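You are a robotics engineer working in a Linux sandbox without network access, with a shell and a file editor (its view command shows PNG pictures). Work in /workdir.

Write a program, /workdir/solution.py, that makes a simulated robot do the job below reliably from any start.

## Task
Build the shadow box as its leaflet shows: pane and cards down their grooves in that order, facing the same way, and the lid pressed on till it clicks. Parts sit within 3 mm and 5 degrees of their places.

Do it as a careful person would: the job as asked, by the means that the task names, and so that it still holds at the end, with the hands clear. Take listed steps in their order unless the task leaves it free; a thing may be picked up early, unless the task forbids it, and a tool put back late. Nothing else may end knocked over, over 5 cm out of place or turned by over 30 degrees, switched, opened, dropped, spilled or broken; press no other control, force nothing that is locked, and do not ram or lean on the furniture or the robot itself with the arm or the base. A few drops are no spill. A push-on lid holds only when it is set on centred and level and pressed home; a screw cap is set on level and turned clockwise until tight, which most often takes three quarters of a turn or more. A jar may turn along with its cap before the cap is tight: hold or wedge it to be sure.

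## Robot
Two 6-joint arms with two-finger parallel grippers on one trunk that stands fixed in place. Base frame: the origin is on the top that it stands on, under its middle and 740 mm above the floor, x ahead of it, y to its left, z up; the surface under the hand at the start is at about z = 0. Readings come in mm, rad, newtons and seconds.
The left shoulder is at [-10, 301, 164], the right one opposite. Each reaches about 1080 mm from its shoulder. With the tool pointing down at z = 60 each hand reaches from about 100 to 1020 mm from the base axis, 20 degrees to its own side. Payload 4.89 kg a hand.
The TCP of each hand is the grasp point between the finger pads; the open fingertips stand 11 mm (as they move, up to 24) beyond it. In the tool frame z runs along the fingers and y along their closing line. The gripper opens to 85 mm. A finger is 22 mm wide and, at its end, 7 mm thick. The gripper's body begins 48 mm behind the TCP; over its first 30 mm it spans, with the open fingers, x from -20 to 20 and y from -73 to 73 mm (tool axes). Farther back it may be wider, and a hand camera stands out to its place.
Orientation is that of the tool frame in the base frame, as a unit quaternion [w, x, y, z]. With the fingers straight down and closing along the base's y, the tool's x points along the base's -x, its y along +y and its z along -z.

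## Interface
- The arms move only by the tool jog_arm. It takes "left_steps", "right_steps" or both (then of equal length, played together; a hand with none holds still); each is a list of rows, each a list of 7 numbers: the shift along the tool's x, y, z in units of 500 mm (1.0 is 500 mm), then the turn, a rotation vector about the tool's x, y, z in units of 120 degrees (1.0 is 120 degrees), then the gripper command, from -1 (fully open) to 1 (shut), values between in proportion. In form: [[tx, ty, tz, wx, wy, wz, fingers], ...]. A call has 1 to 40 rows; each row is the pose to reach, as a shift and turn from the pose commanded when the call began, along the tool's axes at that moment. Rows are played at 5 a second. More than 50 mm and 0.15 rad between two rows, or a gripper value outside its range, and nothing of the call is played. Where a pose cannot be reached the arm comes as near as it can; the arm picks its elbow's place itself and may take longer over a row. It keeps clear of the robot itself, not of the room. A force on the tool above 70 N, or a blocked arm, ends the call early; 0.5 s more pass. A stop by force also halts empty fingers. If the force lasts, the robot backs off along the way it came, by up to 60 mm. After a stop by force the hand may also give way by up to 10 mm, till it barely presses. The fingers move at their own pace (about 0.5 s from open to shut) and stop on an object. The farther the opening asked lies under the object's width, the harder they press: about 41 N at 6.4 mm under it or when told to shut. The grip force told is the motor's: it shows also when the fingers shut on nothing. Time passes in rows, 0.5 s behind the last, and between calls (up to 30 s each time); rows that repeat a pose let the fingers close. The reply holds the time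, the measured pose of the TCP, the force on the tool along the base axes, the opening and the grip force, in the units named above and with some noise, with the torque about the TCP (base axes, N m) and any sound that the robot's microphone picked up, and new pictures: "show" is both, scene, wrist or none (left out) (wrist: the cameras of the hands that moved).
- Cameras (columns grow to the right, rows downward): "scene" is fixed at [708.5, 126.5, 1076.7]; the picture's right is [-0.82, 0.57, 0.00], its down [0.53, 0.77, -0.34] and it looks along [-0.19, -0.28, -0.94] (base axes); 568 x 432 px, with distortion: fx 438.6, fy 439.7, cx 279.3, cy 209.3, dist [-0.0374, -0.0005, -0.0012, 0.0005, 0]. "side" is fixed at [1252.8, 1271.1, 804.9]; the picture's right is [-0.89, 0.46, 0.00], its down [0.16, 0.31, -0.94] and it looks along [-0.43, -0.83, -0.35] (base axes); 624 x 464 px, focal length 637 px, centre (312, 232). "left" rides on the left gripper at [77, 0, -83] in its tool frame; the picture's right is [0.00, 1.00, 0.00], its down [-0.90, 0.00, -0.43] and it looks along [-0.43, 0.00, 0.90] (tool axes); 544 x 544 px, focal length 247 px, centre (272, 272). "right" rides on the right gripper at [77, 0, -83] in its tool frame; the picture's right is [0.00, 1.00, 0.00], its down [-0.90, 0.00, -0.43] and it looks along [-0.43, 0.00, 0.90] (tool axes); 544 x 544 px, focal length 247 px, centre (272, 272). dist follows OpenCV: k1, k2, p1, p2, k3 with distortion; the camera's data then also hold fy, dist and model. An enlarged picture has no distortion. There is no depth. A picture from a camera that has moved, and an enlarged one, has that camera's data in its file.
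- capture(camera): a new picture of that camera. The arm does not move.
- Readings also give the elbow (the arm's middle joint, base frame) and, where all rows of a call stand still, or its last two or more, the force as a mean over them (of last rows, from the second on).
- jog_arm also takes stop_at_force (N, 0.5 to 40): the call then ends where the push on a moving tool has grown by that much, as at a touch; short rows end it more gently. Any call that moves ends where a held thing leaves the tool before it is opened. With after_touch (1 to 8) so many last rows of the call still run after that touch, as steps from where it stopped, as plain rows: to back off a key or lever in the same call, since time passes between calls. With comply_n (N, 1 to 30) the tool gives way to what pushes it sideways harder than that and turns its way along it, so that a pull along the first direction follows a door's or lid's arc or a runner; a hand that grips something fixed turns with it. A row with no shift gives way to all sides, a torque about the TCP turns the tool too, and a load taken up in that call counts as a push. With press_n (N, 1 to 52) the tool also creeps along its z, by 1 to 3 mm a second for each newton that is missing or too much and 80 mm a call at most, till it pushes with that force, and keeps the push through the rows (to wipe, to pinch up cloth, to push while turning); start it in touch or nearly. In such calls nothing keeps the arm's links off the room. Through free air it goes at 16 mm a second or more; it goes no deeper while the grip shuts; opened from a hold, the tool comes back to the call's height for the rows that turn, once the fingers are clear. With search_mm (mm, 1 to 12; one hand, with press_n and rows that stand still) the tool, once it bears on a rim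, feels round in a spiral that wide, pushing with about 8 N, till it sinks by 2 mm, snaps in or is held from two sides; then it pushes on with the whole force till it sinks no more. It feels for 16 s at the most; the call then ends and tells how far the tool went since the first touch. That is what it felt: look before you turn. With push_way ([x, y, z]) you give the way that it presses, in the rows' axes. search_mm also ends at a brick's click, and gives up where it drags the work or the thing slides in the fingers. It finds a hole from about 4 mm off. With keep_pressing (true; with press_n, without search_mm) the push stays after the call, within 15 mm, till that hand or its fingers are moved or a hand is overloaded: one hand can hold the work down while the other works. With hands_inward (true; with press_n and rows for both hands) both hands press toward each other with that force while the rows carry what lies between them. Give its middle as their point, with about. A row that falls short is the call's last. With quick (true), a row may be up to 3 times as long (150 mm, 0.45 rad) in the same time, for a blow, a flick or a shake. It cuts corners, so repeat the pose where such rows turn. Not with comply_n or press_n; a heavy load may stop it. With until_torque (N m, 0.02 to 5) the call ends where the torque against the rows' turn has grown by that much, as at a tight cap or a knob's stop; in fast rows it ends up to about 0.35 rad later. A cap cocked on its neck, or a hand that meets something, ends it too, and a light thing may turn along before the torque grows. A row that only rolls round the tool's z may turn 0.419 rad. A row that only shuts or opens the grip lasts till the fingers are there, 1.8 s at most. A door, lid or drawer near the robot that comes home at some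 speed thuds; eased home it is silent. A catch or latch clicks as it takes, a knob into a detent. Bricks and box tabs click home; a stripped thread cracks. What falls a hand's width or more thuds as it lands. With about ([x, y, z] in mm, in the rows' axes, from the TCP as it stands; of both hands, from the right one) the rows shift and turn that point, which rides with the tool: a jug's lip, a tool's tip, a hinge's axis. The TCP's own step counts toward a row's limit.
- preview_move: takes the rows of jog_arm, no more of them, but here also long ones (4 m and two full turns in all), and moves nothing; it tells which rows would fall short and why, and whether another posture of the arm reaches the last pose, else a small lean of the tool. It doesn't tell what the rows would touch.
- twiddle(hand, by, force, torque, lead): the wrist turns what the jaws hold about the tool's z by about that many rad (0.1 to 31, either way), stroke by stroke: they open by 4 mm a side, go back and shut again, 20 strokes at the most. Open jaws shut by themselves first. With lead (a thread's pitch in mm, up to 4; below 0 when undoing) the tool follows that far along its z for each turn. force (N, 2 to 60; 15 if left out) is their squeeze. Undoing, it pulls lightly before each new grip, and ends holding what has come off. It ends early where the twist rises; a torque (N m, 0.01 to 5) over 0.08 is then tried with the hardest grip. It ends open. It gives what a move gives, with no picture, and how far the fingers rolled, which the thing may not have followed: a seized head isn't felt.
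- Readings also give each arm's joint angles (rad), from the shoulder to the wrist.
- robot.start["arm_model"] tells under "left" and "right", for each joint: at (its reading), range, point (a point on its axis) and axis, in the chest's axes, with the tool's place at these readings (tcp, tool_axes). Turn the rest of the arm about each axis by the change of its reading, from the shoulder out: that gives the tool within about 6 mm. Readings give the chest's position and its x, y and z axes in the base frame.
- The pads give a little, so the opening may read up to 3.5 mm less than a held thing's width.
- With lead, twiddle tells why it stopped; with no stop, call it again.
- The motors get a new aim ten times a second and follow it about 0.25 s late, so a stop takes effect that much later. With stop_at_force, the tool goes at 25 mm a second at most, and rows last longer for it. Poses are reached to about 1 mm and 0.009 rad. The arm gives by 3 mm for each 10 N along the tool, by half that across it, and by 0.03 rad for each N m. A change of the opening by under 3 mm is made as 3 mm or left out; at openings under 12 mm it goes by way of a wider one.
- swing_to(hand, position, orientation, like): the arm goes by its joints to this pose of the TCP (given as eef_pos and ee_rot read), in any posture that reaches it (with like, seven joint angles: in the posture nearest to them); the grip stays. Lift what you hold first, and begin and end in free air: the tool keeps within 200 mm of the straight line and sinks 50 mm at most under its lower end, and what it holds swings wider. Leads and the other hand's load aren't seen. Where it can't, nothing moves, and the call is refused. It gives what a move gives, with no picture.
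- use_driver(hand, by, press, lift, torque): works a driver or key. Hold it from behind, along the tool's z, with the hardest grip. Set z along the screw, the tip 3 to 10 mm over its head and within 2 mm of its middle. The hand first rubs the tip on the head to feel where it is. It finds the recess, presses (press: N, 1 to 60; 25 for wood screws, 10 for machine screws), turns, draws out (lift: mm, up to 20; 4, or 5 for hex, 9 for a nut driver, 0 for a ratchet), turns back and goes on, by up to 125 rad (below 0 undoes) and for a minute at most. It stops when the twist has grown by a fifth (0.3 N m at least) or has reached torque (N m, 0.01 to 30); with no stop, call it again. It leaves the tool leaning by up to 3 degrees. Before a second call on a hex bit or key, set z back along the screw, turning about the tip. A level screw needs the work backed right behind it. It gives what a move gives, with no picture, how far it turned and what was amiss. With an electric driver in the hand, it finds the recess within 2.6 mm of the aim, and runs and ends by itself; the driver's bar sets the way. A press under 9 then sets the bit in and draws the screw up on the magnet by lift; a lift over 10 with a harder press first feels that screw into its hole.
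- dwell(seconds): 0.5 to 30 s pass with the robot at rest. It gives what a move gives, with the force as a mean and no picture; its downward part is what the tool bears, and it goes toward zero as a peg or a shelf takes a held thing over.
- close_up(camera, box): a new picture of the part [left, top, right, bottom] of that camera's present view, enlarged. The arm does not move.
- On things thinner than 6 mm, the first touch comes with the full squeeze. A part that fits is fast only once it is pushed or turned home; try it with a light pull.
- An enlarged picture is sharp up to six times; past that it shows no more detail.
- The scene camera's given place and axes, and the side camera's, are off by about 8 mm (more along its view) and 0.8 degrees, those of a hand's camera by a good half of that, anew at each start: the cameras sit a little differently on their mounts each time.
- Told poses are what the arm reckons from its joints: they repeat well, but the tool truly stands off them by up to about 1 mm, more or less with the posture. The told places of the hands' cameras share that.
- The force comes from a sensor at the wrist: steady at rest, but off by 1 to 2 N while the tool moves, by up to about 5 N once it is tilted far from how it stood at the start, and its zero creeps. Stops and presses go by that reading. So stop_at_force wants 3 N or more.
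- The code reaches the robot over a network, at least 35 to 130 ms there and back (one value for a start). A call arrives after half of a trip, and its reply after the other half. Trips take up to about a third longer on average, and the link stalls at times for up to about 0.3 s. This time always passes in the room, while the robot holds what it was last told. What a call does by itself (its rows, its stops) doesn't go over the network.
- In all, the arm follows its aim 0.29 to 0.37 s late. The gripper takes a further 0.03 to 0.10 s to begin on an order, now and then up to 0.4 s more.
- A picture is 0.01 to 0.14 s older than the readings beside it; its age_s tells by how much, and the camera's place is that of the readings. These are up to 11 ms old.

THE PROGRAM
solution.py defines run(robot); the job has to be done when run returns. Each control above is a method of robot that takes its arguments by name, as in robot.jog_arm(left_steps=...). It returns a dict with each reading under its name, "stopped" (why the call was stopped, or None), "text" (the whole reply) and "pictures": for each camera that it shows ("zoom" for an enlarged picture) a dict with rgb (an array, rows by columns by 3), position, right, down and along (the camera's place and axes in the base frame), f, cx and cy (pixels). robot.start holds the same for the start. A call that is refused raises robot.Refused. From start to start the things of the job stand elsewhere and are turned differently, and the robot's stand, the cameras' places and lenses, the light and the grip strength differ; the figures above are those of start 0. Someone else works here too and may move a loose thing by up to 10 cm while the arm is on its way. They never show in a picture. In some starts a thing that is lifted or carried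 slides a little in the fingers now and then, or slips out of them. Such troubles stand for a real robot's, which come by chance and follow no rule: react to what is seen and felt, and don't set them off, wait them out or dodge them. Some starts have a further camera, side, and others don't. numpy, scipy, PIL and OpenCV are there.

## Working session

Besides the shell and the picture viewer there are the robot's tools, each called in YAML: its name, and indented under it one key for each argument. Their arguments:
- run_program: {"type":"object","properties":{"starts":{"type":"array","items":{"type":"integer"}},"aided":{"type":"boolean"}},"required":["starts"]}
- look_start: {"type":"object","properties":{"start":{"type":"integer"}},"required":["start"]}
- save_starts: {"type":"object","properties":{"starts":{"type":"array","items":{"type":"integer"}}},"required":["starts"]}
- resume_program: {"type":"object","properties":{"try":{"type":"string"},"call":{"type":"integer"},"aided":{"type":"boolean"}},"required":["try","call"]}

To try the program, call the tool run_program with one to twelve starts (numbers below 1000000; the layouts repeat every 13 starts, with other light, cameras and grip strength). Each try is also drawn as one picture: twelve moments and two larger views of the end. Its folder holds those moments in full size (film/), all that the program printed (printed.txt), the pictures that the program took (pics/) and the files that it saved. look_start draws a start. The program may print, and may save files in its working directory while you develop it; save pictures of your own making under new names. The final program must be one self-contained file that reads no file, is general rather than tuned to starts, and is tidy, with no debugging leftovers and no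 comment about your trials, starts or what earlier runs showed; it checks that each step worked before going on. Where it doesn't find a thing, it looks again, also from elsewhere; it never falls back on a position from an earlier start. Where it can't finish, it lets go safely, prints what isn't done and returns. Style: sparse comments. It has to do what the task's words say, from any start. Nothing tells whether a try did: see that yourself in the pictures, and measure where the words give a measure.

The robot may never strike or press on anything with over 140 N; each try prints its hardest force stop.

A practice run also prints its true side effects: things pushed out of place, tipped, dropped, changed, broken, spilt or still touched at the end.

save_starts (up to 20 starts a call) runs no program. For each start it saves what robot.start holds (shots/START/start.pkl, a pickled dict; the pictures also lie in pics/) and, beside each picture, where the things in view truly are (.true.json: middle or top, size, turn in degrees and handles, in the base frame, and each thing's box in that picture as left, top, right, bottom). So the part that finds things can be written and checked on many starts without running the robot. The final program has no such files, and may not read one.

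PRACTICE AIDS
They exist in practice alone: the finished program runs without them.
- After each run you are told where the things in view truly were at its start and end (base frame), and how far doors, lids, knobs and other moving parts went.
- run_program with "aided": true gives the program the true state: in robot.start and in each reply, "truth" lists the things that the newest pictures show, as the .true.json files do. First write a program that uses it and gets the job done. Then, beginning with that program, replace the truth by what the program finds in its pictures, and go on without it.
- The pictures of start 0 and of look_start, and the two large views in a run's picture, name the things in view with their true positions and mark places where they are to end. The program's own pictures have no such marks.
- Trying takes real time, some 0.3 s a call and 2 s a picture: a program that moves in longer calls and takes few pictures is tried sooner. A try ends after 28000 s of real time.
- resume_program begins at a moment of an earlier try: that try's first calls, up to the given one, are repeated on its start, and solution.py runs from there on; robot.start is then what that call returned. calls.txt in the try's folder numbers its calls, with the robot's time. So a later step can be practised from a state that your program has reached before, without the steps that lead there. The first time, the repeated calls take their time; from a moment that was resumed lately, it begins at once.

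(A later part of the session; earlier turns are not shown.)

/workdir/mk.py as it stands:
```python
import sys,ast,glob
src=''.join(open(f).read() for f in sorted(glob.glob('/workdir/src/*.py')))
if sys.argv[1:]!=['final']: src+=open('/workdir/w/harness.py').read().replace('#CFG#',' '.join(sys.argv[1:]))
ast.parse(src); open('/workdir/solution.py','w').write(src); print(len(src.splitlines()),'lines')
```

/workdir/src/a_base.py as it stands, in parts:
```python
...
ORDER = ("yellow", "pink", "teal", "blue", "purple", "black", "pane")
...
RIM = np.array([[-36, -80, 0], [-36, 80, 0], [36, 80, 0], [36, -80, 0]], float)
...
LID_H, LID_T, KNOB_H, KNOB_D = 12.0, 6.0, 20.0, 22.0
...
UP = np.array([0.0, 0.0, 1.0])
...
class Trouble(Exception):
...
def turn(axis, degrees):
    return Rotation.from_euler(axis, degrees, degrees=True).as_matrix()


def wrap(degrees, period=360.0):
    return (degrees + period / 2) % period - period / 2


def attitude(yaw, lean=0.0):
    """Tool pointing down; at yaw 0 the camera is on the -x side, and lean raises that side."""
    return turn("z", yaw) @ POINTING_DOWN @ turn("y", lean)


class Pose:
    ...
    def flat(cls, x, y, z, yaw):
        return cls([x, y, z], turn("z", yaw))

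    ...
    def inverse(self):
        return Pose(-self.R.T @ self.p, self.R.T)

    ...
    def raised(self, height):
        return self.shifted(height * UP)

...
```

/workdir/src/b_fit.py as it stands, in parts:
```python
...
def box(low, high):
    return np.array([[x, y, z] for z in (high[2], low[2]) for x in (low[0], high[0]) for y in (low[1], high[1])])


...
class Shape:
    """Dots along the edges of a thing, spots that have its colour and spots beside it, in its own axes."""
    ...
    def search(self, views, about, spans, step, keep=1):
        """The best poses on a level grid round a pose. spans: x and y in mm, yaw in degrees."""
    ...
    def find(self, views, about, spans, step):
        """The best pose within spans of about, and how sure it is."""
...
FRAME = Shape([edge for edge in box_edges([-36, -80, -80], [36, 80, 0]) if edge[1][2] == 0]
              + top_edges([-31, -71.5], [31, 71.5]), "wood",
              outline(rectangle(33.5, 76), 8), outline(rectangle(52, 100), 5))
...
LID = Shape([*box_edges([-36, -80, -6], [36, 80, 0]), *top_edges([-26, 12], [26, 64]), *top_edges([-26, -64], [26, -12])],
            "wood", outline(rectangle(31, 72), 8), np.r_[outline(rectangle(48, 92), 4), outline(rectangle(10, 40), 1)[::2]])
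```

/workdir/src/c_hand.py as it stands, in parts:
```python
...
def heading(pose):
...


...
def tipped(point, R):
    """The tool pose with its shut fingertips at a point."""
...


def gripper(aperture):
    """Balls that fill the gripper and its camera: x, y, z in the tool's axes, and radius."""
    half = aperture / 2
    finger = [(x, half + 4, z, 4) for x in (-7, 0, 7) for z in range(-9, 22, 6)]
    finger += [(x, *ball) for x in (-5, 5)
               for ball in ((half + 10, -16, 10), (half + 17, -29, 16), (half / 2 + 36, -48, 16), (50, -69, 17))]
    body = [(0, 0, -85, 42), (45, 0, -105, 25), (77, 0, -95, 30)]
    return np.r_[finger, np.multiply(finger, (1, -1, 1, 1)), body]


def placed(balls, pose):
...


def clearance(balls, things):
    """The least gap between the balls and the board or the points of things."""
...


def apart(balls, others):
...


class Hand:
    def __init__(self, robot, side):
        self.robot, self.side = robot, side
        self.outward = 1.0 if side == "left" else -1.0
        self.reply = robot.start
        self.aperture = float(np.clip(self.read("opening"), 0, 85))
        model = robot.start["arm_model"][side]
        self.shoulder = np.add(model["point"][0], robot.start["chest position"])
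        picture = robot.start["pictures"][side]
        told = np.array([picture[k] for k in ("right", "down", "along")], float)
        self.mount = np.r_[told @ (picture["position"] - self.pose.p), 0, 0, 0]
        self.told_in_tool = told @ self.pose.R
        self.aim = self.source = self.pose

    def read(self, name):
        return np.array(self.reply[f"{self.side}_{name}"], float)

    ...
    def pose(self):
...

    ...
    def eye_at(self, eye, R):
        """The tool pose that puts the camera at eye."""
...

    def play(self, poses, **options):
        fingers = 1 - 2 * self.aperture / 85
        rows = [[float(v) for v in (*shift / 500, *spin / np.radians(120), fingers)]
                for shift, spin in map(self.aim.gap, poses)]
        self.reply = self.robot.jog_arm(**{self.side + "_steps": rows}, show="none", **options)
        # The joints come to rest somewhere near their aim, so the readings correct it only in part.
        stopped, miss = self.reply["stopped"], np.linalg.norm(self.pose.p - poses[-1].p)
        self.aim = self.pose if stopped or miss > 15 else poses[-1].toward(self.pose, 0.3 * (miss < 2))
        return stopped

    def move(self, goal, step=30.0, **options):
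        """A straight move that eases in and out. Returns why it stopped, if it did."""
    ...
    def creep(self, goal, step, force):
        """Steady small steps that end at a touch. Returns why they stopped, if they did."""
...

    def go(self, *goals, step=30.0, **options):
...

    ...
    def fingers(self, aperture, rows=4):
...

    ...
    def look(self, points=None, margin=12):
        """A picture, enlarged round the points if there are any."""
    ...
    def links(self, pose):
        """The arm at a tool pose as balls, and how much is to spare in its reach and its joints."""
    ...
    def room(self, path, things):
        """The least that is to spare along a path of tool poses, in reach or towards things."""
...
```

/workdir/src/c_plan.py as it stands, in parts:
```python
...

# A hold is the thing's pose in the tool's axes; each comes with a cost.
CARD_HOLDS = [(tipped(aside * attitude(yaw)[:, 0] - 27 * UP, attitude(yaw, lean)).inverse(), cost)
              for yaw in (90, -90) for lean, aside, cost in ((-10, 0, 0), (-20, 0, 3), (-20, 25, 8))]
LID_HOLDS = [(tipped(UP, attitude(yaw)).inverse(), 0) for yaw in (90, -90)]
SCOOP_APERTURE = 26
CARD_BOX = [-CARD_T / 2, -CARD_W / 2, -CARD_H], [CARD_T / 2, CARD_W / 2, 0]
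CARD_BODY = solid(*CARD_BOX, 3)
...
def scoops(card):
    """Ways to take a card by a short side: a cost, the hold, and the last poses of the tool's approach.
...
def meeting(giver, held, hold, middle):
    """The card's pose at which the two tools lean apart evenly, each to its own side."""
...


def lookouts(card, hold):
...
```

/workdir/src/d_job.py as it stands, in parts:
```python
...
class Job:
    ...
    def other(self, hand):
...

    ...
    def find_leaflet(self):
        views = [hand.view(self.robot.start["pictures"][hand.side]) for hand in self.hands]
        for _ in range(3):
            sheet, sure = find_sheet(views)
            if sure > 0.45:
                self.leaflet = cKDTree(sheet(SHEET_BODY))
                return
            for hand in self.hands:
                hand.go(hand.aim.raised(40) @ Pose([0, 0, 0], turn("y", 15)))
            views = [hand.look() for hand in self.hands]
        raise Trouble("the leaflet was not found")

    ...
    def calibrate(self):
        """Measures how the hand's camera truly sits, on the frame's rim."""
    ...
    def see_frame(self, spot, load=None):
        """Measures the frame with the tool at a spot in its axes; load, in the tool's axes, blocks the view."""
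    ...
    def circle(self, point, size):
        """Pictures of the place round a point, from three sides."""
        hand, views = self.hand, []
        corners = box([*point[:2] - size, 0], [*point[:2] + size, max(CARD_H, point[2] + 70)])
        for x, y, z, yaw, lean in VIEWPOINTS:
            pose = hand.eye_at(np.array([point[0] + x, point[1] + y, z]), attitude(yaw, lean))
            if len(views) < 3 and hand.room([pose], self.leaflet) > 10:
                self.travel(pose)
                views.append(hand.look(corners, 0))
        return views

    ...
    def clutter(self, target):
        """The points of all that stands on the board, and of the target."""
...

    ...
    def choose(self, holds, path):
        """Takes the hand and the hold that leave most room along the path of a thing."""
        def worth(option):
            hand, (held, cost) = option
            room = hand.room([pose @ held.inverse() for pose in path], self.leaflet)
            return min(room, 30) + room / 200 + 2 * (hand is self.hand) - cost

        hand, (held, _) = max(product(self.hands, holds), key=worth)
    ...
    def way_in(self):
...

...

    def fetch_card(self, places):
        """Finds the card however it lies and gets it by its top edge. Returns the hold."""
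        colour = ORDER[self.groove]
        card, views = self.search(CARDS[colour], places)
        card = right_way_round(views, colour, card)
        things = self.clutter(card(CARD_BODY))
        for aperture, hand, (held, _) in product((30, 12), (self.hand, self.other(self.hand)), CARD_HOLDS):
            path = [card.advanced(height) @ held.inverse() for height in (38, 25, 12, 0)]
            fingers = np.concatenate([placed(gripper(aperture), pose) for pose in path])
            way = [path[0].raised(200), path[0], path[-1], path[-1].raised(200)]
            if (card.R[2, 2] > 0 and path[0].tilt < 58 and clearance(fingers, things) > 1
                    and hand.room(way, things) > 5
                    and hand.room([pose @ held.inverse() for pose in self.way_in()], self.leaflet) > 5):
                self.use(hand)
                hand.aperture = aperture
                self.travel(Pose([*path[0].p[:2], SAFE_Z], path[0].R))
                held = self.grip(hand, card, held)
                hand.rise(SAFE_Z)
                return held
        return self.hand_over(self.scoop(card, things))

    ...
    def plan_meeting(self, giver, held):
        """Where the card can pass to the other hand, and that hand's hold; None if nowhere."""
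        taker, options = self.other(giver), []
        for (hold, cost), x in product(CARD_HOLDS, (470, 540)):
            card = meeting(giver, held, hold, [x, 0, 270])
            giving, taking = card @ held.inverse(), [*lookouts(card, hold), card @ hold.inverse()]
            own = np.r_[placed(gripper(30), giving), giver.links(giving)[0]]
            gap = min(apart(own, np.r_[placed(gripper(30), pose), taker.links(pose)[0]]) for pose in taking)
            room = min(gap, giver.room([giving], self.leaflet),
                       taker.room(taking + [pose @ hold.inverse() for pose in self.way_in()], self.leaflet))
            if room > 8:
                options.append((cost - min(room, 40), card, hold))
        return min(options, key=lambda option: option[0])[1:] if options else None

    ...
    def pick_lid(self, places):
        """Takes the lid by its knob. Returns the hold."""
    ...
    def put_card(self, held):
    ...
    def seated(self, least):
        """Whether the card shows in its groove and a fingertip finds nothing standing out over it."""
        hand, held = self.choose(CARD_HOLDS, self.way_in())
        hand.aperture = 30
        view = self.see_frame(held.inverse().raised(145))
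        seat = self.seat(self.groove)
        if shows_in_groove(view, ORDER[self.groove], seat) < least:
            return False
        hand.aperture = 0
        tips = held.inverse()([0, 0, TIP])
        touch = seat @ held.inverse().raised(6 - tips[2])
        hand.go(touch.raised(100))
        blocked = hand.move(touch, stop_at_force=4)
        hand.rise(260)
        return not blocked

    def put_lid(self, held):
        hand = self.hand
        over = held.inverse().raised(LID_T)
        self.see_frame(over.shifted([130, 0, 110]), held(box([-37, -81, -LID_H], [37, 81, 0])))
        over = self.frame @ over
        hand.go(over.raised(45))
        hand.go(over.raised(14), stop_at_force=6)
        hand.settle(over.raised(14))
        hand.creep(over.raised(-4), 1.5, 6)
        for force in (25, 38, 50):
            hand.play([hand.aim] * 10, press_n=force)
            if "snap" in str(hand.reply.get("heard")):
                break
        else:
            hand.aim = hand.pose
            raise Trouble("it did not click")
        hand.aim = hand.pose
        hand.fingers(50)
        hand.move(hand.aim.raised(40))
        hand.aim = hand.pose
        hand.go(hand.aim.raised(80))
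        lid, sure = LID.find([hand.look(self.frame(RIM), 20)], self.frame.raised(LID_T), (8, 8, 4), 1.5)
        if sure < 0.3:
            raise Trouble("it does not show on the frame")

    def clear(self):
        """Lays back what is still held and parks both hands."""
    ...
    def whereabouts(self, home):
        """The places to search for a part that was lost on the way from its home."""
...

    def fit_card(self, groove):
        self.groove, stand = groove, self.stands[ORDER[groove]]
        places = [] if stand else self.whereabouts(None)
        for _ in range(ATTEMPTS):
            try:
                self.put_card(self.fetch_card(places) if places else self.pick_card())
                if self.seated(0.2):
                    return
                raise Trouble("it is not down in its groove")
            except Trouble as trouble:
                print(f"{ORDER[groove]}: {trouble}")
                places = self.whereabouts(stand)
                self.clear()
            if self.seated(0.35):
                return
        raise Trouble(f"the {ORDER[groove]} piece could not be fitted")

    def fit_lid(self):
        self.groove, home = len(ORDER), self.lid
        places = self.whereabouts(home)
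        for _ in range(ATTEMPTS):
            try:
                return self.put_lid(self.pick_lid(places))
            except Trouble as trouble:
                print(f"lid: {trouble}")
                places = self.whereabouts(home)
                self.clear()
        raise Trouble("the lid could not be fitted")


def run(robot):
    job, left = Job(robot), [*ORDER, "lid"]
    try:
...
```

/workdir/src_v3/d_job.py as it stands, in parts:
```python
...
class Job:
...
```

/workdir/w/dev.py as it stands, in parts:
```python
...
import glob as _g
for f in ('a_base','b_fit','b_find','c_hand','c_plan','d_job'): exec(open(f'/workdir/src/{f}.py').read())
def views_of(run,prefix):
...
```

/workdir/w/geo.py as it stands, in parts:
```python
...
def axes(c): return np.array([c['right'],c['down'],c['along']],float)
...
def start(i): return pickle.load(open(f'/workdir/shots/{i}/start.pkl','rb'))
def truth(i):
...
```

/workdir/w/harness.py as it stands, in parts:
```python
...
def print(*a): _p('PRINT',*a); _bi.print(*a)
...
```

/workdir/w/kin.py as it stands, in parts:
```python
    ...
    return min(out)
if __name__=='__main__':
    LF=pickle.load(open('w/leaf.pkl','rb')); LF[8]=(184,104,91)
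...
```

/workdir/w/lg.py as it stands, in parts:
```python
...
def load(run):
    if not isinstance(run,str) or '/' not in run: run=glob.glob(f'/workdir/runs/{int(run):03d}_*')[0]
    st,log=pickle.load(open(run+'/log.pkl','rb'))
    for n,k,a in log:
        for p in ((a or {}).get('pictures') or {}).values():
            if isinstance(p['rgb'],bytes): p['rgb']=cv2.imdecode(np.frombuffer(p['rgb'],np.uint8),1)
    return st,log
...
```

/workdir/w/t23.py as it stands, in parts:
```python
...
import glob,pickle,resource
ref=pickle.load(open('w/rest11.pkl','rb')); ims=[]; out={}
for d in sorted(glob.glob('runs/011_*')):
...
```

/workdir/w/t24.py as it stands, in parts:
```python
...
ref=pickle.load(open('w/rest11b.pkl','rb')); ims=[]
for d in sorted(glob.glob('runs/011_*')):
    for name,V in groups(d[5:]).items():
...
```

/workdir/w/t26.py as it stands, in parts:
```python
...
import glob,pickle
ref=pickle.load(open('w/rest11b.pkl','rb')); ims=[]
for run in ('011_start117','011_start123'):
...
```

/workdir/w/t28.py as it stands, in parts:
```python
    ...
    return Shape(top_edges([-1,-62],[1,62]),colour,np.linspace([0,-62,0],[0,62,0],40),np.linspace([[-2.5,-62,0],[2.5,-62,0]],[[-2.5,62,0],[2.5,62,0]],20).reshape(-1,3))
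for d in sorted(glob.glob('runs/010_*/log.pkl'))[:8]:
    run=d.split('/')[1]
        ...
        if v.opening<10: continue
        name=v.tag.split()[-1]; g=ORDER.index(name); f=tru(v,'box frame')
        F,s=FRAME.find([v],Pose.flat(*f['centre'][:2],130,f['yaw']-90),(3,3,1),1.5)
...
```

```bash
cd /workdir && cat > w/ed.py <<'E'
def sub(path,a,b,n=1):
    path='/workdir/'+path; s=open(path).read(); assert s.count(a)>=1,(path,a); assert n==0 or s.count(a)==1,('many',path,a); open(path,'w').write(s.replace(a,b))
A,B,F,H,P,J=('src/'+n+'.py' for n in('a_base','b_fit','b_find','c_hand','c_plan','d_job'))
E
python3 - <<'E'
import sys; sys.path.insert(0,'/workdir/w')
from ed import *
sub(P,"""# A hold is the thing's pose in the tool's axes; each comes with a cost.
CARD_HOLDS = [(tipped(aside * attitude(yaw)[:, 0] - 27 * UP, attitude(yaw, lean)).inverse(), cost)
              for yaw in (90, -90) for lean, aside, cost in ((-10, 0, 0), (-20, 0, 3), (-20, 25, 8))]
""","""def top_holds(depth):
    \"\"\"Holds on a card's top edge, each with a cost. A hold is the thing's pose in the tool's axes.\"\"\"
    return [(tipped(aside * attitude(yaw)[:, 0] - depth * UP, attitude(yaw, lean)).inverse(), cost)
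            for lean, aside, cost in ((-10, 0, 0), (-20, 0, 3), (-20, 25, 8)) for yaw in (90, -90)]


CARD_HOLDS = top_holds(27)
""")
sub(J,"product((30, 12), (self.hand, self.other(self.hand)), CARD_HOLDS):","product((30, 12), (self.hand, self.other(self.hand)),\n                                                 CARD_HOLDS + top_holds(16)):")
sub(J,"""        hand, views = self.hand, []
        corners""","""        hand, views = self.hand, []
        hand.aperture = 85
        corners""")
sub(J,"""            return min(room, 30) + room / 200 + 2 * (hand is self.hand) - cost
""","""            swing = abs(heading(hand.aim) - heading(path[0] @ held.inverse()))
            return min(room, 30) + room / 200 + 2 * (hand is self.hand) - swing / 180 - cost
""")
sub(J,"        for hand in self.hands:\n            self.use(hand)\n            self.calibrate()","        for hand in sorted(self.hands, key=lambda hand: hand.outward * self.frame.p[1]):\n            self.use(hand)\n            self.calibrate()")
sub(J,"""        hand, held = self.choose(CARD_HOLDS, self.way_in())
        hand.aperture = 30
        view = self.see_frame(held.inverse().raised(145))
""","""        hand, held = self.choose(CARD_HOLDS, self.way_in())
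        hand.aperture, known = 30, self.frame
        try:
            view = self.see_frame(held.inverse().raised(145))
        except Trouble:
            self.frame = known
            return False
""")
sub(J,"""            try:
                self.put_card(self.fetch""","""            try:
                if places and self.seated(0.35):
                    return
                self.put_card(self.fetch""")
sub(J,"""                self.clear()
            if self.seated(0.35):
                return
""","""                self.clear()
""")
sub(J,"""        hand.creep(over.raised(-4), 1.5, 6)
        for force in (25, 38, 50):
            hand.play([hand.aim] * 10, press_n=force)
            if "snap" in str(hand.reply.get("heard")):
                break
        else:
            hand.aim = hand.pose
            raise Trouble("it did not click")
        hand.aim = hand.pose
        hand.fingers(50)
        hand.move(hand.aim.raised(40))
        hand.aim = hand.pose
        hand.go(hand.aim.raised(80))
        lid, sure = LID.find([hand.look(self.frame(RIM), 20)], self.frame.raised(LID_T), (8, 8, 4), 1.5)
        if sure < 0.3:
            raise Trouble("it does not show on the frame")
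""","""        hand.heard = ""
        hand.creep(over.raised(-4), 1.5, 6)
        for force in (25, 38, 50):
            if not hand.holding:
                raise Trouble("it slipped out of the fingers")
            hand.play([hand.aim] * 10, press_n=force)
            if "snap" in hand.heard:
                break
        else:
            raise Trouble("it did not click")
        hand.aim = hand.pose
        hand.fingers(50)
        hand.move(hand.aim.raised(40))
        hand.aim = hand.pose
        hand.go(hand.aim.raised(80))

    def lid_is_on(self):
        seat = self.frame.raised(LID_T)
        lid, sure = LID.find([self.hand.look(self.frame(RIM), 20)], seat, (12, 12, 4), 1.5)
        return sure > 0.3 and abs(lid.p[2] - seat.p[2]) < 3
""")
sub(J,"""                return self.put_lid(self.pick_lid(places))
            except Trouble as trouble:
                print(f"lid: {trouble}")
                places = self.whereabouts(home)
                self.clear()
""","""                self.put_lid(self.pick_lid(places))
            except Trouble as trouble:
                print(f"lid: {trouble}")
                places = self.whereabouts(home)
                self.clear()
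            else:
                if self.lid_is_on():
                    return
                raise Trouble("the lid clicked but does not show level on the frame")
""")
sub(H,"        self.aim = self.source = self.pose\n","        self.aim = self.source = self.pose\n        self.heard = \"\"\n")
sub(H,"        # The joints come","        self.heard += str(self.reply.get(\"heard\") or \"\")\n        # The joints come")
E
cat > w/t29.py <<'E'
from dev import *
import glob,pickle
ref=pickle.load(open('w/rest11b.pkl','rb')); old=pickle.load(open('w/rest11.pkl','rb'))
class Stop(Exception): pass
def mkjob(run):
    st,log=pickle.load(open('runs/'+run+'/log.pkl','rb'))
    class R: start=st
    j=Job(R); j.find_leaflet(); t=st['truth']; t=t['things'] if isinstance(t,dict) else t; T={}
    for o in t: T.setdefault(o['name'],o)
    for n,k,a in log:
        t=(a or {}).get('truth') or []; t=t['things'] if isinstance(t,dict) else t
        for o in t: T.setdefault(o['name'],o)
    g=lambda key:[o for n,o in T.items() if key in n][0]
    j.frame=Pose.flat(*g('box frame')['centre'][:2],130,0); j.lid=Pose.flat(*g('box lid')['centre'][:2],21,g('box lid')['yaw']-90)
    j.stands={c:Pose.flat(*g(c)['centre'][:2],109,0) for c in ORDER}; j.hand=j.hands[0]
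    return j
if __name__=='__main__':
  for d in sorted(glob.glob('runs/011_*')):
    run=d[5:]; j=mkjob(run)
    rooms=[]
    for hand in j.hands:
        path=[hand.eye_at(j.frame.raised(h).p+a*attitude(yaw)[:,0],attitude(yaw,lean)) for yaw,lean,h,a in ((90, 0, 150, 25), (90, 25, 220, 0), (-90, 0, 220, 15), (-90, 25, 170, 0))]
        rooms.append(round(hand.room(path,j.leaflet)))
    print(run,'frame',j.frame.p[1],'calib room',rooms)
    for (r,name),(p,R) in ref.items():
        if r!=run: continue
        card=Pose(p,R)
        if name=='pane' and r[-3:] in('117','123'): continue
        j.groove=ORDER.index(name); t0=time.process_time()
        j.search=lambda *a:(card,None); right_way_round=lambda v,c,k:k
        def use(h): j.hand=h
        j.use=use
        def trav(goal,hand=None):
            L=sys._getframe(1); who=L.f_code.co_name; L=L.f_locals
            if who=='fetch_card': print('   ',name,'direct',j.hand.side,L['aperture'],'tilt',round(goal.tilt),end=' ')
            else:
                held=L['held']; tip=held.inverse()([0,0,24]); g=L['path'][-1]; m=j.plan_meeting(j.hand,held)
                gap=clearance(np.concatenate([placed(L['balls'],q) for q in L['path']]),L['things'])
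                print('   ',name,'scoop',j.hand.side,len(L['options']),'tip',tip,'slant',round(held.tilt if held.R[2,2]<0 else 180-held.tilt),'miss',round(np.degrees(np.arcsin(g.R[:,2]@card.R[:,0]))),'tilt',round(g.tilt),'z',g.R[:,2],'gap',round(gap,1),'meet tilt',round((m[0]@held.inverse()).tilt),end=' ')
            raise Stop
        j.travel=trav
        try: j.fetch_card([])
        except Stop: pass
        except Trouble as e: print('   ',name,e,end=' ')
        print(round(time.process_time()-t0,1))
E
python3 w/t29.py
```

```text
011_start113 frame 0.0 calib room [93, 51]Traceback (most recent call last):
  File "/workdir/w/t29.py", line 42, in <module>
    try: j.fetch_card([])
         ~~~~~~~~~~~~^^^^
  File "<string>", line 212, in fetch_card
  File "<string>", line 80, in right_way_round
  File "<string>", line 77, in evidence
TypeError: 'NoneType' object is not iterable
```

```bash
cd /workdir && sed -i 's/; right_way_round=lambda v,c,k:k/; sys.modules["dev"].right_way_round=lambda v,c,k:k/' w/t29.py && python3 w/t29.py
```

```text
011_start113 frame 0.0 calib room [93, 51]
    pink the fingers can't get at it where it lies 2.0
    teal scoop right 1602 tip [  0.    46.82 -56.21] slant 75 miss 18 tilt 22 z [-0.3   0.23 -0.93] gap 6.1 meet tilt 42 6.1
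011_start114 frame 100.0 calib room [62, 65]
    yellow direct left 30 tilt 26 0.0
    blue direct right 30 tilt 53 0.2
011_start115 frame 50.0 calib room [93, 65]
    blue scoop left 347 tip [  0.    46.82 -74.21] slant 75 miss -36 tilt 53 z [-0.16 -0.78 -0.6 ] gap 2.3 meet tilt 42 1.6
    black direct left 30 tilt 20 0.0
    pane scoop left 386 tip [  0.    49.22 -12.  ] slant 60 miss -36 tilt 44 z [-0.32 -0.62 -0.71] gap 3.6 meet tilt 35 1.7
011_start116 frame -100.0 calib room [82, 36]
    yellow scoop right 230 tip [  0.    46.82 -74.21] slant 75 miss 36 tilt 53 z [ 0.14 -0.78 -0.61] gap 1.9 meet tilt 32 1.7
    pink direct right 30 tilt 31 0.1
011_start117 frame -50.0 calib room [79, 56]
    yellow scoop left 17 tip [  0.  57. -85.] slant 90 miss -45 tilt 44 z [ 0.02 -0.69 -0.73] gap 2.9 meet tilt 40 1.4
011_start118 frame -50.0 calib room [93, 55]
    teal direct left 30 tilt 4 0.1
    pane the fingers can't get at it where it lies 1.2
011_start119 frame -100.0 calib room [86, 35]
    teal scoop right 64 tip [  0.    57.44 -53.36] slant 75 miss -36 tilt 54 z [ 0.22 -0.78 -0.59] gap 0.4 meet tilt 42 1.5
    purple scoop left 748 tip [  0. -53. -15.] slant 90 miss 18 tilt 9 z [ 0.15  0.   -0.99] gap 2.7 meet tilt 40 7.9
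    pane scoop right 3 tip [  0.   -62.93  -7.07] slant 45 miss 45 tilt 39 z [ 0.6  -0.16 -0.78] gap 2.0 meet tilt 28 2.1
011_start120 frame 100.0 calib room [62, 64]
    teal scoop right 141 tip [  0.    57.44 -53.36] slant 75 miss -36 tilt 54 z [ 0.21 -0.78 -0.59] gap 0.6 meet tilt 42 1.4
    blue direct right 30 tilt 10 0.0
    pane scoop left 248 tip [ 0.   55.28 -8.5 ] slant 60 miss -36 tilt 53 z [ 0.38 -0.7  -0.61] gap 1.8 meet tilt 35 1.7
011_start121 frame 50.0 calib room [65, 93]
    teal direct left 30 tilt 10 0.0
    purple direct left 30 tilt 10 0.0
011_start122 frame 100.0 calib room [50, 62]
    black direct left 30 tilt 4 0.1
    pane scoop left 221 tip [  0.   -57.44 -18.36] slant 75 miss 36 tilt 53 z [ 0.21 -0.77 -0.6 ] gap 1.5 meet tilt 42 1.7
011_start123 frame 0.0 calib room [93, 61]
    yellow scoop right 84 tip [  0.    53.58 -54.4 ] slant 75 miss 36 tilt 56 z [ 0.32 -0.76 -0.56] gap 2.5 meet tilt 42 1.3
011_start124 frame -50.0 calib room [62, 59]
    black scoop right 158 tip [  0.    57.44 -18.36] slant 75 miss 45 tilt 38 z [-0.56  0.25 -0.79] gap 1.1 meet tilt 42 1.7
    pane scoop left 111 tip [  0.    57.44 -53.36] slant 75 miss 45 tilt 44 z [-0.13 -0.68 -0.72] gap 2.0 meet tilt 32 2.0
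```

```bash
cd /workdir && cat > w/t30.py <<'E'
from t29 import *
for run,name in (('011_start113','pink'),('011_start117','yellow'),('011_start119','teal')):
    j=mkjob(run); card=Pose(*ref[run,name]); j.groove=ORDER.index(name); things=j.clutter(card(CARD_BODY)); balls=gripper(26); out=[]
    for cost,held,path in scoops(card):
        b=np.concatenate([placed(balls,q) for q in path]); d=things.query(b[:,:3])[0]-b[:,3]; f=b[:,2]-b[:,3]-9
        g=path[-1]
        out.append((min(d.min(),f.min()),d.min(),f.min(),*held.inverse()([0,0,24])[1:],held.tilt if held.R[2,2]<0 else 180-held.tilt,np.degrees(np.arcsin(g.R[:,2]@card.R[:,0])),g.tilt,cost))
    out=np.array(sorted(out,reverse=True)); print(run); print(out[:8].round(1))
E
python3 w/t30.py
```

```text
011_start113
[[  2.9   3.3   2.9  62.9 -92.9 135.  -45.   36.1  15.4]
 [  2.9   3.3   2.9  62.9 -92.9 135.  -45.   36.1  15.4]
 [  2.7   3.2   2.7  62.9 -92.9 135.  -36.   44.7  15.2]
 [  1.9   4.    1.9  62.9 -92.9 135.  -27.   53.4  15.6]
 [  0.5   3.6   0.5  60.8 -90.8 135.  -36.   44.7  12.9]
 [  0.5   3.8   0.5  60.8 -90.8 135.  -45.   36.1  13.1]
 [  0.5   2.7   0.5  60.8 -90.8 135.  -45.   36.1  13.1]
 [  0.2   4.4   0.2  60.8 -90.8 135.  -27.   53.4  13.2]]
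011_start117
[[  3.3   3.3   5.1  60.  -85.   90.  -45.   43.5  14.7]
 [  3.2   3.2   5.   60.  -85.   90.  -36.   52.   15. ]
 [  2.9   3.8   2.9  57.  -85.   90.  -45.   43.5  12.4]
 [  2.4   2.4   5.   60.3 -87.6  75.  -36.   55.7  15.1]
 [  2.2   2.2   4.9  60.3 -87.6  75.  -45.   47.2  14.8]
 [  2.1   2.1   3.3  57.4 -88.4  75.  -36.   55.7  12.8]
 [  2.    2.    2.9  57.4 -88.4  75.  -45.   47.2  12.5]
 [  1.8   1.8   3.2  57.  -85.   90.  -36.   52.   12.7]]
011_start119
[[  2.1   2.5   2.1  60.3 -52.6  75.  -36.   53.9  14.9]
 [  2.1   2.2   2.1  60.3 -52.6  75.  -45.   44.9  14.5]
 [  2.    3.2   2.   60.  -32.   90.  -36.   53.8  15.2]
 [  2.    3.3   2.   60.  -32.   90.  -45.   44.8  14.8]
 [  2.    2.1   2.   60.3 -34.6  75.  -45.   44.9  14.5]
 [  1.9   3.1   1.9  60.  -15.   90.  -36.   53.8  15.2]
 [  1.9   2.2   1.9  60.3 -12.4 105.  -45.   44.7  15.2]
 [  1.9   3.3   1.9  60.  -15.   90.  -45.   44.8  14.8]]
```

```bash
cd /workdir && cat > w/t31.py <<'E'
from t29 import *
j=mkjob('011_start113'); j.groove=1
for giver in j.hands:
  taker=j.other(giver)
  for yaw,slant,down in product((-90,90),(45,75,105,135),(None,)):
    down={45:0,75:50,105:50,135:100}[slant]
    R=turn('x',-slant)@attitude(yaw); held=tipped(np.array([0,70,-down])+13*R[:,2],R).inverse(); s=''
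    for (hold,cost),x in product(CARD_HOLDS[:4],(470,)):
            card = meeting(giver, held, hold, [x, 0, 270])
            giving, taking = card @ held.inverse(), [*lookouts(card, hold), card @ hold.inverse()]
            own = np.r_[placed(gripper(30), giving), giver.links(giving)[0]]
            gap = min(apart(own, np.r_[placed(gripper(30), pose), taker.links(pose)[0]]) for pose in taking)
            s+=f" | t{giving.tilt:.0f} gap{gap:.0f} g{giver.room([giving], j.leaflet):.0f} t{taker.room(taking,j.leaflet):.0f} w{taker.room(taking[-1:] + [pose @ hold.inverse() for pose in j.way_in()], j.leaflet):.0f}"
    print(giver.side,yaw,slant,s)
card=Pose(*ref['011_start113','pink']); things=j.clutter(card(CARD_BODY)); balls=gripper(26)
for cost,held,path in scoops(card):
    if clearance(np.concatenate([placed(balls,q) for q in path]),things)>0.3:
        print(path[-1].R[:,2],heading(path[-1]),[(round(h.room([path[-1]],things)),round(h.links(path[-1])[1]),bool(j.plan_meeting(h,held))) for h in j.hands])
E
python3 w/t31.py
```

```text
left -90 45  | t28 gap46 g93 t36 w60 | t18 gap-30 g93 t37 w64 | t32 gap48 g88 t35 w57 | t13 gap-45 g93 t38 w66
left -90 75  | t42 gap49 g76 t25 w48 | t32 gap47 g90 t28 w55 | t47 gap50 g70 t24 w44 | t28 gap25 g93 t29 w58
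left -90 105  | t58 gap51 g66 t11 w34 | t48 gap49 g78 t16 w42 | t62 gap52 g61 t10 w31 | t42 gap48 g85 t18 w46
left -90 135  | t72 gap82 g18 t-11 w16 | t62 gap79 g55 t-7 w29 | t77 gap83 g-4 t-11 w-10 | t57 gap78 g60 t-3 w32
left 90 45  | t28 gap41 g93 t36 w60 | t18 gap-30 g93 t37 w64 | t32 gap48 g88 t35 w57 | t13 gap-45 g93 t38 w66
left 90 75  | t42 gap49 g76 t25 w48 | t32 gap1 g90 t28 w55 | t47 gap50 g70 t24 w44 | t28 gap-20 g93 t29 w58
left 90 105  | t58 gap51 g66 t11 w34 | t48 gap49 g78 t16 w42 | t62 gap52 g61 t10 w31 | t42 gap40 g85 t18 w46
left 90 135  | t72 gap82 g18 t-11 w16 | t62 gap79 g55 t-7 w29 | t77 gap83 g-4 t-11 w-10 | t57 gap78 g60 t-3 w32
right -90 45  | t28 gap46 g55 t81 w93 | t18 gap-30 g63 t82 w93 | t32 gap48 g50 t80 w93 | t13 gap-45 g66 t83 w93
right -90 75  | t42 gap49 g41 t67 w89 | t32 gap47 g51 t73 w92 | t47 gap50 g36 t65 w84 | t28 gap25 g56 t76 w93
right -90 105  | t58 gap51 g33 t44 w72 | t48 gap49 g42 t49 w80 | t62 gap52 g28 t42 w65 | t42 gap48 g47 t53 w86
right -90 135  | t72 gap82 g16 t16 w16 | t62 gap79 g25 t31 w65 | t77 gap83 g-4 t-10 w-10 | t57 gap78 g30 t33 w71
right 90 45  | t28 gap41 g55 t81 w93 | t18 gap-30 g63 t82 w93 | t32 gap48 g50 t80 w93 | t13 gap-45 g66 t83 w93
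right 90 75  | t42 gap49 g41 t67 w89 | t32 gap1 g51 t73 w92 | t47 gap50 g36 t65 w84 | t28 gap-20 g56 t76 w93
right 90 105  | t58 gap51 g33 t44 w72 | t48 gap49 g42 t49 w80 | t62 gap52 g28 t42 w65 | t42 gap40 g47 t53 w86
right 90 135  | t72 gap82 g16 t16 w16 | t62 gap79 g25 t31 w65 | t77 gap83 g-4 t-10 w-10 | t57 gap78 g30 t33 w71
[-0.28 -0.52 -0.81] 128.67005025365816 [(26, 91, False), (-43, -25, True)]
[-0.28 -0.52 -0.81] 128.67005025365816 [(26, 93, False), (-43, -27, True)]
[-0.28 -0.52 -0.81] -51.329949746341875 [(26, 91, False), (-43, -25, True)]
[-0.28 -0.52 -0.81] -51.329949746341875 [(26, 93, False), (-43, -27, True)]
[-0.38 -0.59 -0.71] -54.104822202286016 [(25, 121, False), (-62, -62, True)]
[-0.38 -0.59 -0.71] -54.104822202286016 [(25, 123, False), (-64, -64, True)]
[-0.47 -0.65 -0.6 ] -57.78865100323193 [(24, 154, False), (-98, -98, True)]
```

```bash
cd /workdir && python3 - <<'E'
import sys; sys.path.insert(0,'/workdir/w')
from ed import *
sub(J,"""        for (hold, cost), x in product(CARD_HOLDS, (470, 540)):
            card = meeting(giver, held, hold, [x, 0, 270])""","""        for (hold, cost), middle in product(CARD_HOLDS, ([480, 0, 270], [540, 0, 300], [560, 0, 380])):
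            card = meeting(giver, held, hold, middle)""")
sub(J,"options.append((cost - min(room, 40), card, hold))","options.append((cost + middle[2] / 5 - min(room, 30), card, hold))")
E
python3 w/t29.py | head -3
cat > w/harness.py <<'E'


# ---- practice harness
import pickle as _pk, sys as _sys, os as _os, re as _re, builtins as _bi, resource as _res
np.set_printoptions(precision=1,suppress=True,linewidth=200)
_m=_re.search(r'start(\d+)',_os.getcwd()); SEED=int(_m.group(1)) if _m else 0
_rng=np.random.default_rng(SEED)
CFG=dict(drops={},fast=False,last=None,offs={})
#CFG#
_out=open('log.txt','w',buffering=1)
def _p(*a): _bi.print(*a,file=_out)
def print(*a): _p('PRINT',*a); _bi.print(*(str(x)[:110] for x in a))
class _Log:
    def __init__(s, robot):
        s._r=robot; s.start=robot.start; s.Refused=robot.Refused; s.truth={}; s.n=0; s._t(robot.start); s.drop=None; s.f=open('log.pkl','wb'); _pk.dump(robot.start,s.f)
    def _t(s,r):
        t=r.get('truth') or []
        for o in (t['things'] if isinstance(t,dict) else t):
            old=s.truth.get(o['name']); s.truth[o['name']]=o
            if not old or np.linalg.norm(np.subtract(old['centre'],o['centre']))<=2.5: continue
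            if _part[0] not in o['name']: _p('   [moved]',s.n,o['name'],old['centre'],o['centre'],o['yaw'],o['tilt'])
    def __getattr__(s,name):
        f=getattr(s._r,name)
        def call(**k):
            key=next((x for x in k if x.endswith('_steps')),None); cut=False
            if name=='jog_arm' and s.drop is not None and k[key][0][6]>0.99 and max(abs(v) for v in k[key][-1][:3])>0.04:
                rows=k[key]
                if s.drop<len(rows):
                    rows=[r[:6]+[0.66 if _part[0]!='lid' else 0.1] if i>=s.drop else r for i,r in enumerate(rows)][:s.drop+3]; k[key]=rows+[rows[-1]]*3; cut=True; s.drop=None
                else: s.drop-=len(rows)
            r=f(**k); s.n+=1
            if cut:
                r=f(**{key:[[0]*6+[1]]*4},show='none'); s.n+=1; r['stopped']='let go by the harness'
            s._t(r); keep={**r,'pictures':{c:{**p,'rgb':cv2.imencode('.png',np.asarray(p['rgb']))[1].tobytes()} for c,p in (r.get('pictures') or {}).items()}}
            _pk.dump((name,k,keep),s.f); s.f.flush()
            if r.get('stopped'):
                side=key[:-6] if key else k.get('hand')
                _p('   [stop]',s.n,r['stopped'][:90],r.get(side+'_eef_pos'),r.get(side+'_wrist_force'),r.get(side+'_wrist_torque'))
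            if r.get('heard'): _p('   [heard]',s.n,r['heard'])
            return r
        return call
    def tag(s,t): _pk.dump(('tag',t,None),s.f)
_R=[None]; _part=['-']; _fast=[False]
def _truth(key):
    return next((o for n,o in _R[0].truth.items() if key in n),None)
def _wrap(cls,name,after=None,before=None):
    f=getattr(cls,name)
    def g(self,*a,**k):
        if before: before(self,*a,**k)
        r=f(self,*a,**k)
        if after: after(self,r,*a,**k)
        return r
    setattr(cls,name,g)
def _key(sh): return 'box frame' if sh is FRAME else 'box lid' if sh is LID else sh.colour
def _mid(sh): return [0,0,-60 if sh is FRAME else 4.5 if sh is LID else -50]
def _true_pose(sh):
    t=_truth(_key(sh)); return Pose.flat(*np.subtract(t['centre'],_mid(sh)),wrap(t['yaw']-90,180))
class _Dummy:
    def cover(s,*a): pass
_look=Hand.look
def _hlook(h,*a,**k):
    who=_sys._getframe(1).f_code.co_name
    if _fast[0] and who not in('calibrate','circle','hand_over','seated','survey','<listcomp>'): return _Dummy()
    _R[0].tag(('mount',h.side,h.mount.copy())); _R[0].tag(who+' '+_part[0]); return _look(h,*a,**k)
Hand.look=_hlook
def _report(who,sh,pose,sure):
    t=_truth(_key(sh)); extra=''
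    if t: extra=f"err {pose(_mid(sh))-t['centre']} {wrap(pose.yaw-t['yaw']+90,180):.1f} tilt {t['tilt']}"
    _p(f'  {_R[0].n} {who} {_key(sh)} {pose.p} {pose.yaw:.1f} sure {sure:.2f} {extra}')
_find=Shape.find
def _sfind(sh,views,*a,**k):
    if isinstance(views[0],_Dummy): return _true_pose(sh),0.8
    r=_find(sh,views,*a,**k); who=_sys._getframe(1).f_code.co_name
    if who!='fit_mount': _report(who,sh,*r)
    return r
Shape.find=_sfind
_wrap(Shape,'hunt',lambda sh,r,*a:_report('hunt',sh,*r))
_sig=shows_in_groove
def shows_in_groove(view,colour,seat):
    if isinstance(view,_Dummy): return float(abs(_truth(colour)['centre'][2]-73)<3 and np.linalg.norm((seat.p-_truth(colour)['centre'])[:2])<4)
    r=_sig(view,colour,seat); _p('  strip',round(r,2)); return r
_rwr=right_way_round
def right_way_round(*a):
    r=_rwr(*a); _p('  lies n',r.R[:,0].round(2).tolist(),'up',r.R[:,2].round(2).tolist(),'corners',r(box(*CARD_BOX))[[0,1,5,4],2].round()); return r
_wrap(Job,'choose',lambda j,r,*a:_p('  chose',r[0].side,round(heading(r[1].inverse())),r[1].inverse().p,'room',round(r[0].room([p@r[1].inverse() for p in a[1]],j.leaflet))))
def _held(h,held,label):
    t=_truth(_part[0] if _part[0]!='lid' else 'box lid')
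    if t: _p(' ',_R[0].n,label,h.side,'off',t['centre']-(h.pose@held)([0,0,-50 if _part[0]!='lid' else 4.5]),'tilt',t['tilt'],'tip',held.inverse()([0,0,24]),'tool z',h.pose.R[:,2].round(2).tolist(),'grip',h.read('finger_force'),h.read('opening'))
_wrap(Job,'grip',lambda j,r,h,*a:_held(h,r,'grip'))
_wrap(Job,'scoop',lambda j,r,*a:_held(j.hand,r,'scooped'))
_wrap(Hand,'shut',lambda h,r:_p('  shut',_R[0].n,h.side,h.pose.p,h.pose.R[:,2].round(2).tolist(),'F',h.read('wrist_force'),'open',h.read('opening')) if h.pose.tilt>22 else 0)
_pc=Job.put_card
def _put(j,held):
    off=CFG['offs'].pop(j.groove,None)
    if off is not None: _p('  offset',off); held=held@Pose(off[:3],turn('x',off[3]))
    return _pc(j,held)
Job.put_card=_put
class _Done(Exception): pass
_fit_card=Job.fit_card
def _fc(j,g):
    _part[0]=ORDER[g]; _p('==',ORDER[g],_R[0].n,_res.getrusage(0).ru_maxrss//1024,'MB'); _R[0].drop=CFG['drops'].get(g); _fast[0]=CFG['fast'] and g not in CFG['drops'] and g not in CFG['offs']
    if g in CFG['drops']: _p('  drop at row',_R[0].drop)
    try: _fit_card(j,g)
    finally:
        t=_truth(ORDER[g]); f=_truth('box frame')
        if t: _p('  end',np.subtract(t['centre'],f['centre']),t['yaw'],t['tilt'])
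    if g==CFG['last']: raise _Done
Job.fit_card=_fc
def _bl(j): _part[0]='lid'; _fast[0]=False; _R[0].drop=CFG['drops'].get(7); _p('== lid',_R[0].n)
_wrap(Job,'fit_lid',None,_bl)
def _bc(j): _fast[0]=False
_wrap(Job,'clear',None,_bc)
_fm=fit_mount
def fit_mount(views,frame,mount):
    r=_fm(views,frame,mount); d=r[0]-mount; _p('  mount',d[:3],np.degrees(d[3:]),r[1].p,round(r[1].yaw,2),round(r[2],2)); return r
def _creep(h,*a,**k):
    L=_sys._getframe(2)
    if L.f_code.co_name.startswith('put'): _held(h,L.f_locals['held'],'slide')
_wrap(Hand,'creep',before=_creep)
_run=run
def run(robot):
    r=_R[0]=_Log(robot)
    try: _run(r)
    except _Done: pass
    finally: _p('END',r.n,_res.getrusage(0).ru_maxrss//1024,'MB')
E
python3 - <<'E'
import sys; sys.path.insert(0,'/workdir/w')
from ed import *
sub('w/lg.py',"    st,log=pickle.load(open(run+'/log.pkl','rb'))\n","""    f=open(run+'/log.pkl','rb'); st=pickle.load(f)
    if isinstance(st,tuple): st,log=st
    else:
        log=[]
        while True:
            try: log.append(pickle.load(f))
            except Exception: break
""")
E
python3 mk.py "CFG.update(fast=True,drops={0:int(_rng.integers(4,12)),1:int(_rng.integers(4,14))},last=1)"
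```

```text
011_start113 frame 0.0 calib room [93, 51]
    pink the fingers can't get at it where it lies 2.5
    teal scoop right 1602 tip [  0.    46.82 -56.21] slant 75 miss 18 tilt 22 z [-0.3   0.23 -0.93] gap 6.1 meet tilt 42 5.9
1372 lines
```

run_program:
  starts: [125,126,127,128]
  aided: true

```text
start 125: the program ran to its end; ended at 123 s after 45 calls; force stops 0; side effects: none; picture: runs/012_start125/film.png
truly, at the start (base frame, mm): shadow box frame middle [445.0, 50.0, 70.0], turned 90.0 degrees; white rimmed pane middle [585.0, 287.0, 59.0], turned 90.0 degrees; black scenery card middle [515.0, -153.0, 59.0], turned 90.0 degrees; purple scenery card middle [485.0, 287.0, 59.0], turned 90.0 degrees; blue scenery card middle [594.0, -153.0, 59.0], turned 90.0 degrees; teal scenery card middle [434.0, -153.0, 59.0], turned 90.0 degrees; pink scenery card middle [384.0, 287.0, 59.0], turned 90.0 degrees; yellow scenery card middle [355.0, -153.0, 59.0], turned 90.0 degrees; shadow box lid middle [591.0, 23.0, 26.0], turned 87.0 degrees
truly, at the end (base frame, mm): shadow box frame middle [445.0, 50.0, 70.0], turned 90.0 degrees; white rimmed pane middle [585.0, 287.0, 59.0], turned 90.0 degrees; black scenery card middle [516.0, -153.0, 59.0], turned 90.0 degrees; purple scenery card middle [485.0, 287.0, 59.0], turned 90.0 degrees; blue scenery card middle [594.0, -153.0, 59.0], turned 90.0 degrees; teal scenery card middle [434.0, -153.0, 59.0], turned 90.0 degrees; pink scenery card middle [384.0, 287.0, 59.0], turned 90.0 degrees; yellow scenery card middle [325.0, -141.0, 21.0], turned 69.0 degrees; shadow box lid middle [591.0, 23.0, 26.0], turned 87.0 degrees
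yellow: the left arm did not get through: let go by the harness
Not done: yellow, pink, teal, blue, purple, black, pane, lid. Stopped because -1.0047058823529413 is not a num
The hands could not be parked: -1.0047058823529413 is not a number from -1 to 1.

start 126: the program ran to its end; ended at 109 s after 39 calls; force stops 0; side effects: none; picture: runs/012_start126/film.png
truly, at the start (base frame, mm): shadow box frame middle [445.0, 0.0, 70.0], turned 90.0 degrees; white rimmed pane middle [577.0, 206.0, 59.0], turned 90.0 degrees; black scenery card middle [510.0, -234.0, 59.0], turned 90.0 degrees; purple scenery card middle [477.0, 205.0, 59.0], turned 90.0 degrees; blue scenery card middle [589.0, -234.0, 59.0], turned 90.0 degrees; teal scenery card middle [429.0, -235.0, 59.0], turned 90.0 degrees; pink scenery card middle [376.0, 205.0, 59.0], turned 90.0 degrees; yellow scenery card middle [350.0, -236.0, 59.0], turned 90.0 degrees; shadow box lid middle [587.0, -14.0, 26.0], turned 90.0 degrees; shadow box board middle [477.0, -15.0, 13.0], turned 90.0 degrees; shadow box leaflet middle [173.0, -39.0, 133.0], turned 88.0 degrees
truly, at the end (base frame, mm): shadow box frame middle [445.0, 0.0, 70.0], turned 90.0 degrees; white rimmed pane middle [577.0, 206.0, 59.0], turned 90.0 degrees; black scenery card middle [510.0, -234.0, 59.0], turned 90.0 degrees; purple scenery card middle [477.0, 205.0, 59.0], turned 90.0 degrees; blue scenery card middle [589.0, -234.0, 59.0], turned 90.0 degrees; teal scenery card middle [429.0, -235.0, 59.0], turned 90.0 degrees; pink scenery card middle [376.0, 205.0, 59.0], turned 90.0 degrees; yellow scenery card middle [350.0, -246.0, 59.0], turned 90.0 degrees; shadow box lid middle [587.0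, -14.0, 26.0], turned 90.0 degrees; shadow box leaflet middle [173.0, -39.0, 133.0], turned 88.0 degrees; shadow box board middle [477.0, -15.0, 13.0], turned 90.0 degrees
yellow: the right arm did not get through: let go by the harness
Not done: yellow, pink, teal, blue, purple, black, pane, lid. Stopped because -1.0070588235294116 is not a num
The hands could not be parked: -1.0070588235294116 is not a number from -1 to 1.

start 127: the program ran to its end; ended at 159 s after 58 calls; force stops 0; side effects: none; picture: runs/012_start127/film.png
truly, at the start (base frame, mm): shadow box frame middle [445.0, 100.0, 70.0], turned 90.0 degrees; white rimmed pane middle [576.0, 331.0, 59.0], turned 91.0 degrees; black scenery card middle [511.0, -110.0, 59.0], turned 91.0 degrees; purple scenery card middle [476.0, 330.0, 59.0], turned 91.0 degrees; blue scenery card middle [589.0, -109.0, 59.0], turned 91.0 degrees; teal scenery card middle [429.0, -111.0, 59.0], turned 91.0 degrees; pink scenery card middle [374.0, 329.0, 59.0], turned 91.0 degrees; yellow scenery card middle [350.0, -111.0, 59.0], turned 91.0 degrees; shadow box lid middle [587.0, 111.0, 26.0], turned 91.0 degrees
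truly, at the end (base frame, mm): shadow box frame middle [382.0, 132.0, 70.0], turned 90.0 degrees; white rimmed pane middle [576.0, 331.0, 59.0], turned 91.0 degrees; black scenery card middle [511.0, -110.0, 59.0], turned 91.0 degrees; purple scenery card middle [476.0, 330.0, 59.0], turned 91.0 degrees; blue scenery card middle [589.0, -109.0, 59.0], turned 91.0 degrees; teal scenery card middle [429.0, -111.0, 59.0], turned 91.0 degrees; pink scenery card middle [374.0, 329.0, 59.0], turned 91.0 degrees; yellow scenery card middle [348.0, -113.0, 59.0], turned 91.0 degrees; shadow box lid middle [587.0, 111.0, 26.0], turned 91.0 degrees
yellow: the left arm did not get through: let go by the harness
Not done: yellow, pink, teal, blue, purple, black, pane, lid. Stopped because -1.0047058823529413 is not a num
The hands could not be parked: -1.0047058823529413 is not a number from -1 to 1.

start 128: the program ran to its end; ended at 128 s after 51 calls; force stops 0; side effects: none; picture: runs/012_start128/film.png
truly, at the start (base frame, mm): shadow box frame middle [445.0, 50.0, 70.0], turned 90.0 degrees; white rimmed pane middle [577.0, 280.0, 59.0], turned 90.0 degrees; black scenery card middle [506.0, -160.0, 59.0], turned 90.0 degrees; purple scenery card middle [478.0, 280.0, 59.0], turned 90.0 degrees; blue scenery card middle [584.0, -161.0, 59.0], turned 90.0 degrees; teal scenery card middle [424.0, -160.0, 59.0], turned 90.0 degrees; pink scenery card middle [376.0, 280.0, 59.0], turned 90.0 degrees; yellow scenery card middle [346.0, -160.0, 59.0], turned 90.0 degrees; shadow box lid middle [589.0, 92.0, 26.0], turned 98.0 degrees; shadow box leaflet middle [189.0, -56.0, 133.0], turned 90.0 degrees
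truly, at the end (base frame, mm): shadow box frame middle [445.0, 50.0, 70.0], turned 90.0 degrees; white rimmed pane middle [577.0, 280.0, 59.0], turned 90.0 degrees; black scenery card middle [506.0, -160.0, 59.0], turned 90.0 degrees; purple scenery card middle [478.0, 280.0, 59.0], turned 90.0 degrees; blue scenery card middle [585.0, -161.0, 59.0], turned 90.0 degrees; teal scenery card middle [425.0, -160.0, 59.0], turned 90.0 degrees; pink scenery card middle [376.0, 280.0, 59.0], turned 90.0 degrees; yellow scenery card middle [343.0, -128.0, 59.0], turned 90.0 degrees; shadow box lid middle [589.0, 92.0, 26.0], turned 98.0 degrees
yellow: the left arm did not get through: let go by the harness
Not done: yellow, pink, teal, blue, purple, black, pane, lid. Stopped because -1.0047058823529413 is not a num
The hands could not be parked: -1.0047058823529413 is not a number from -1 to 1.
```

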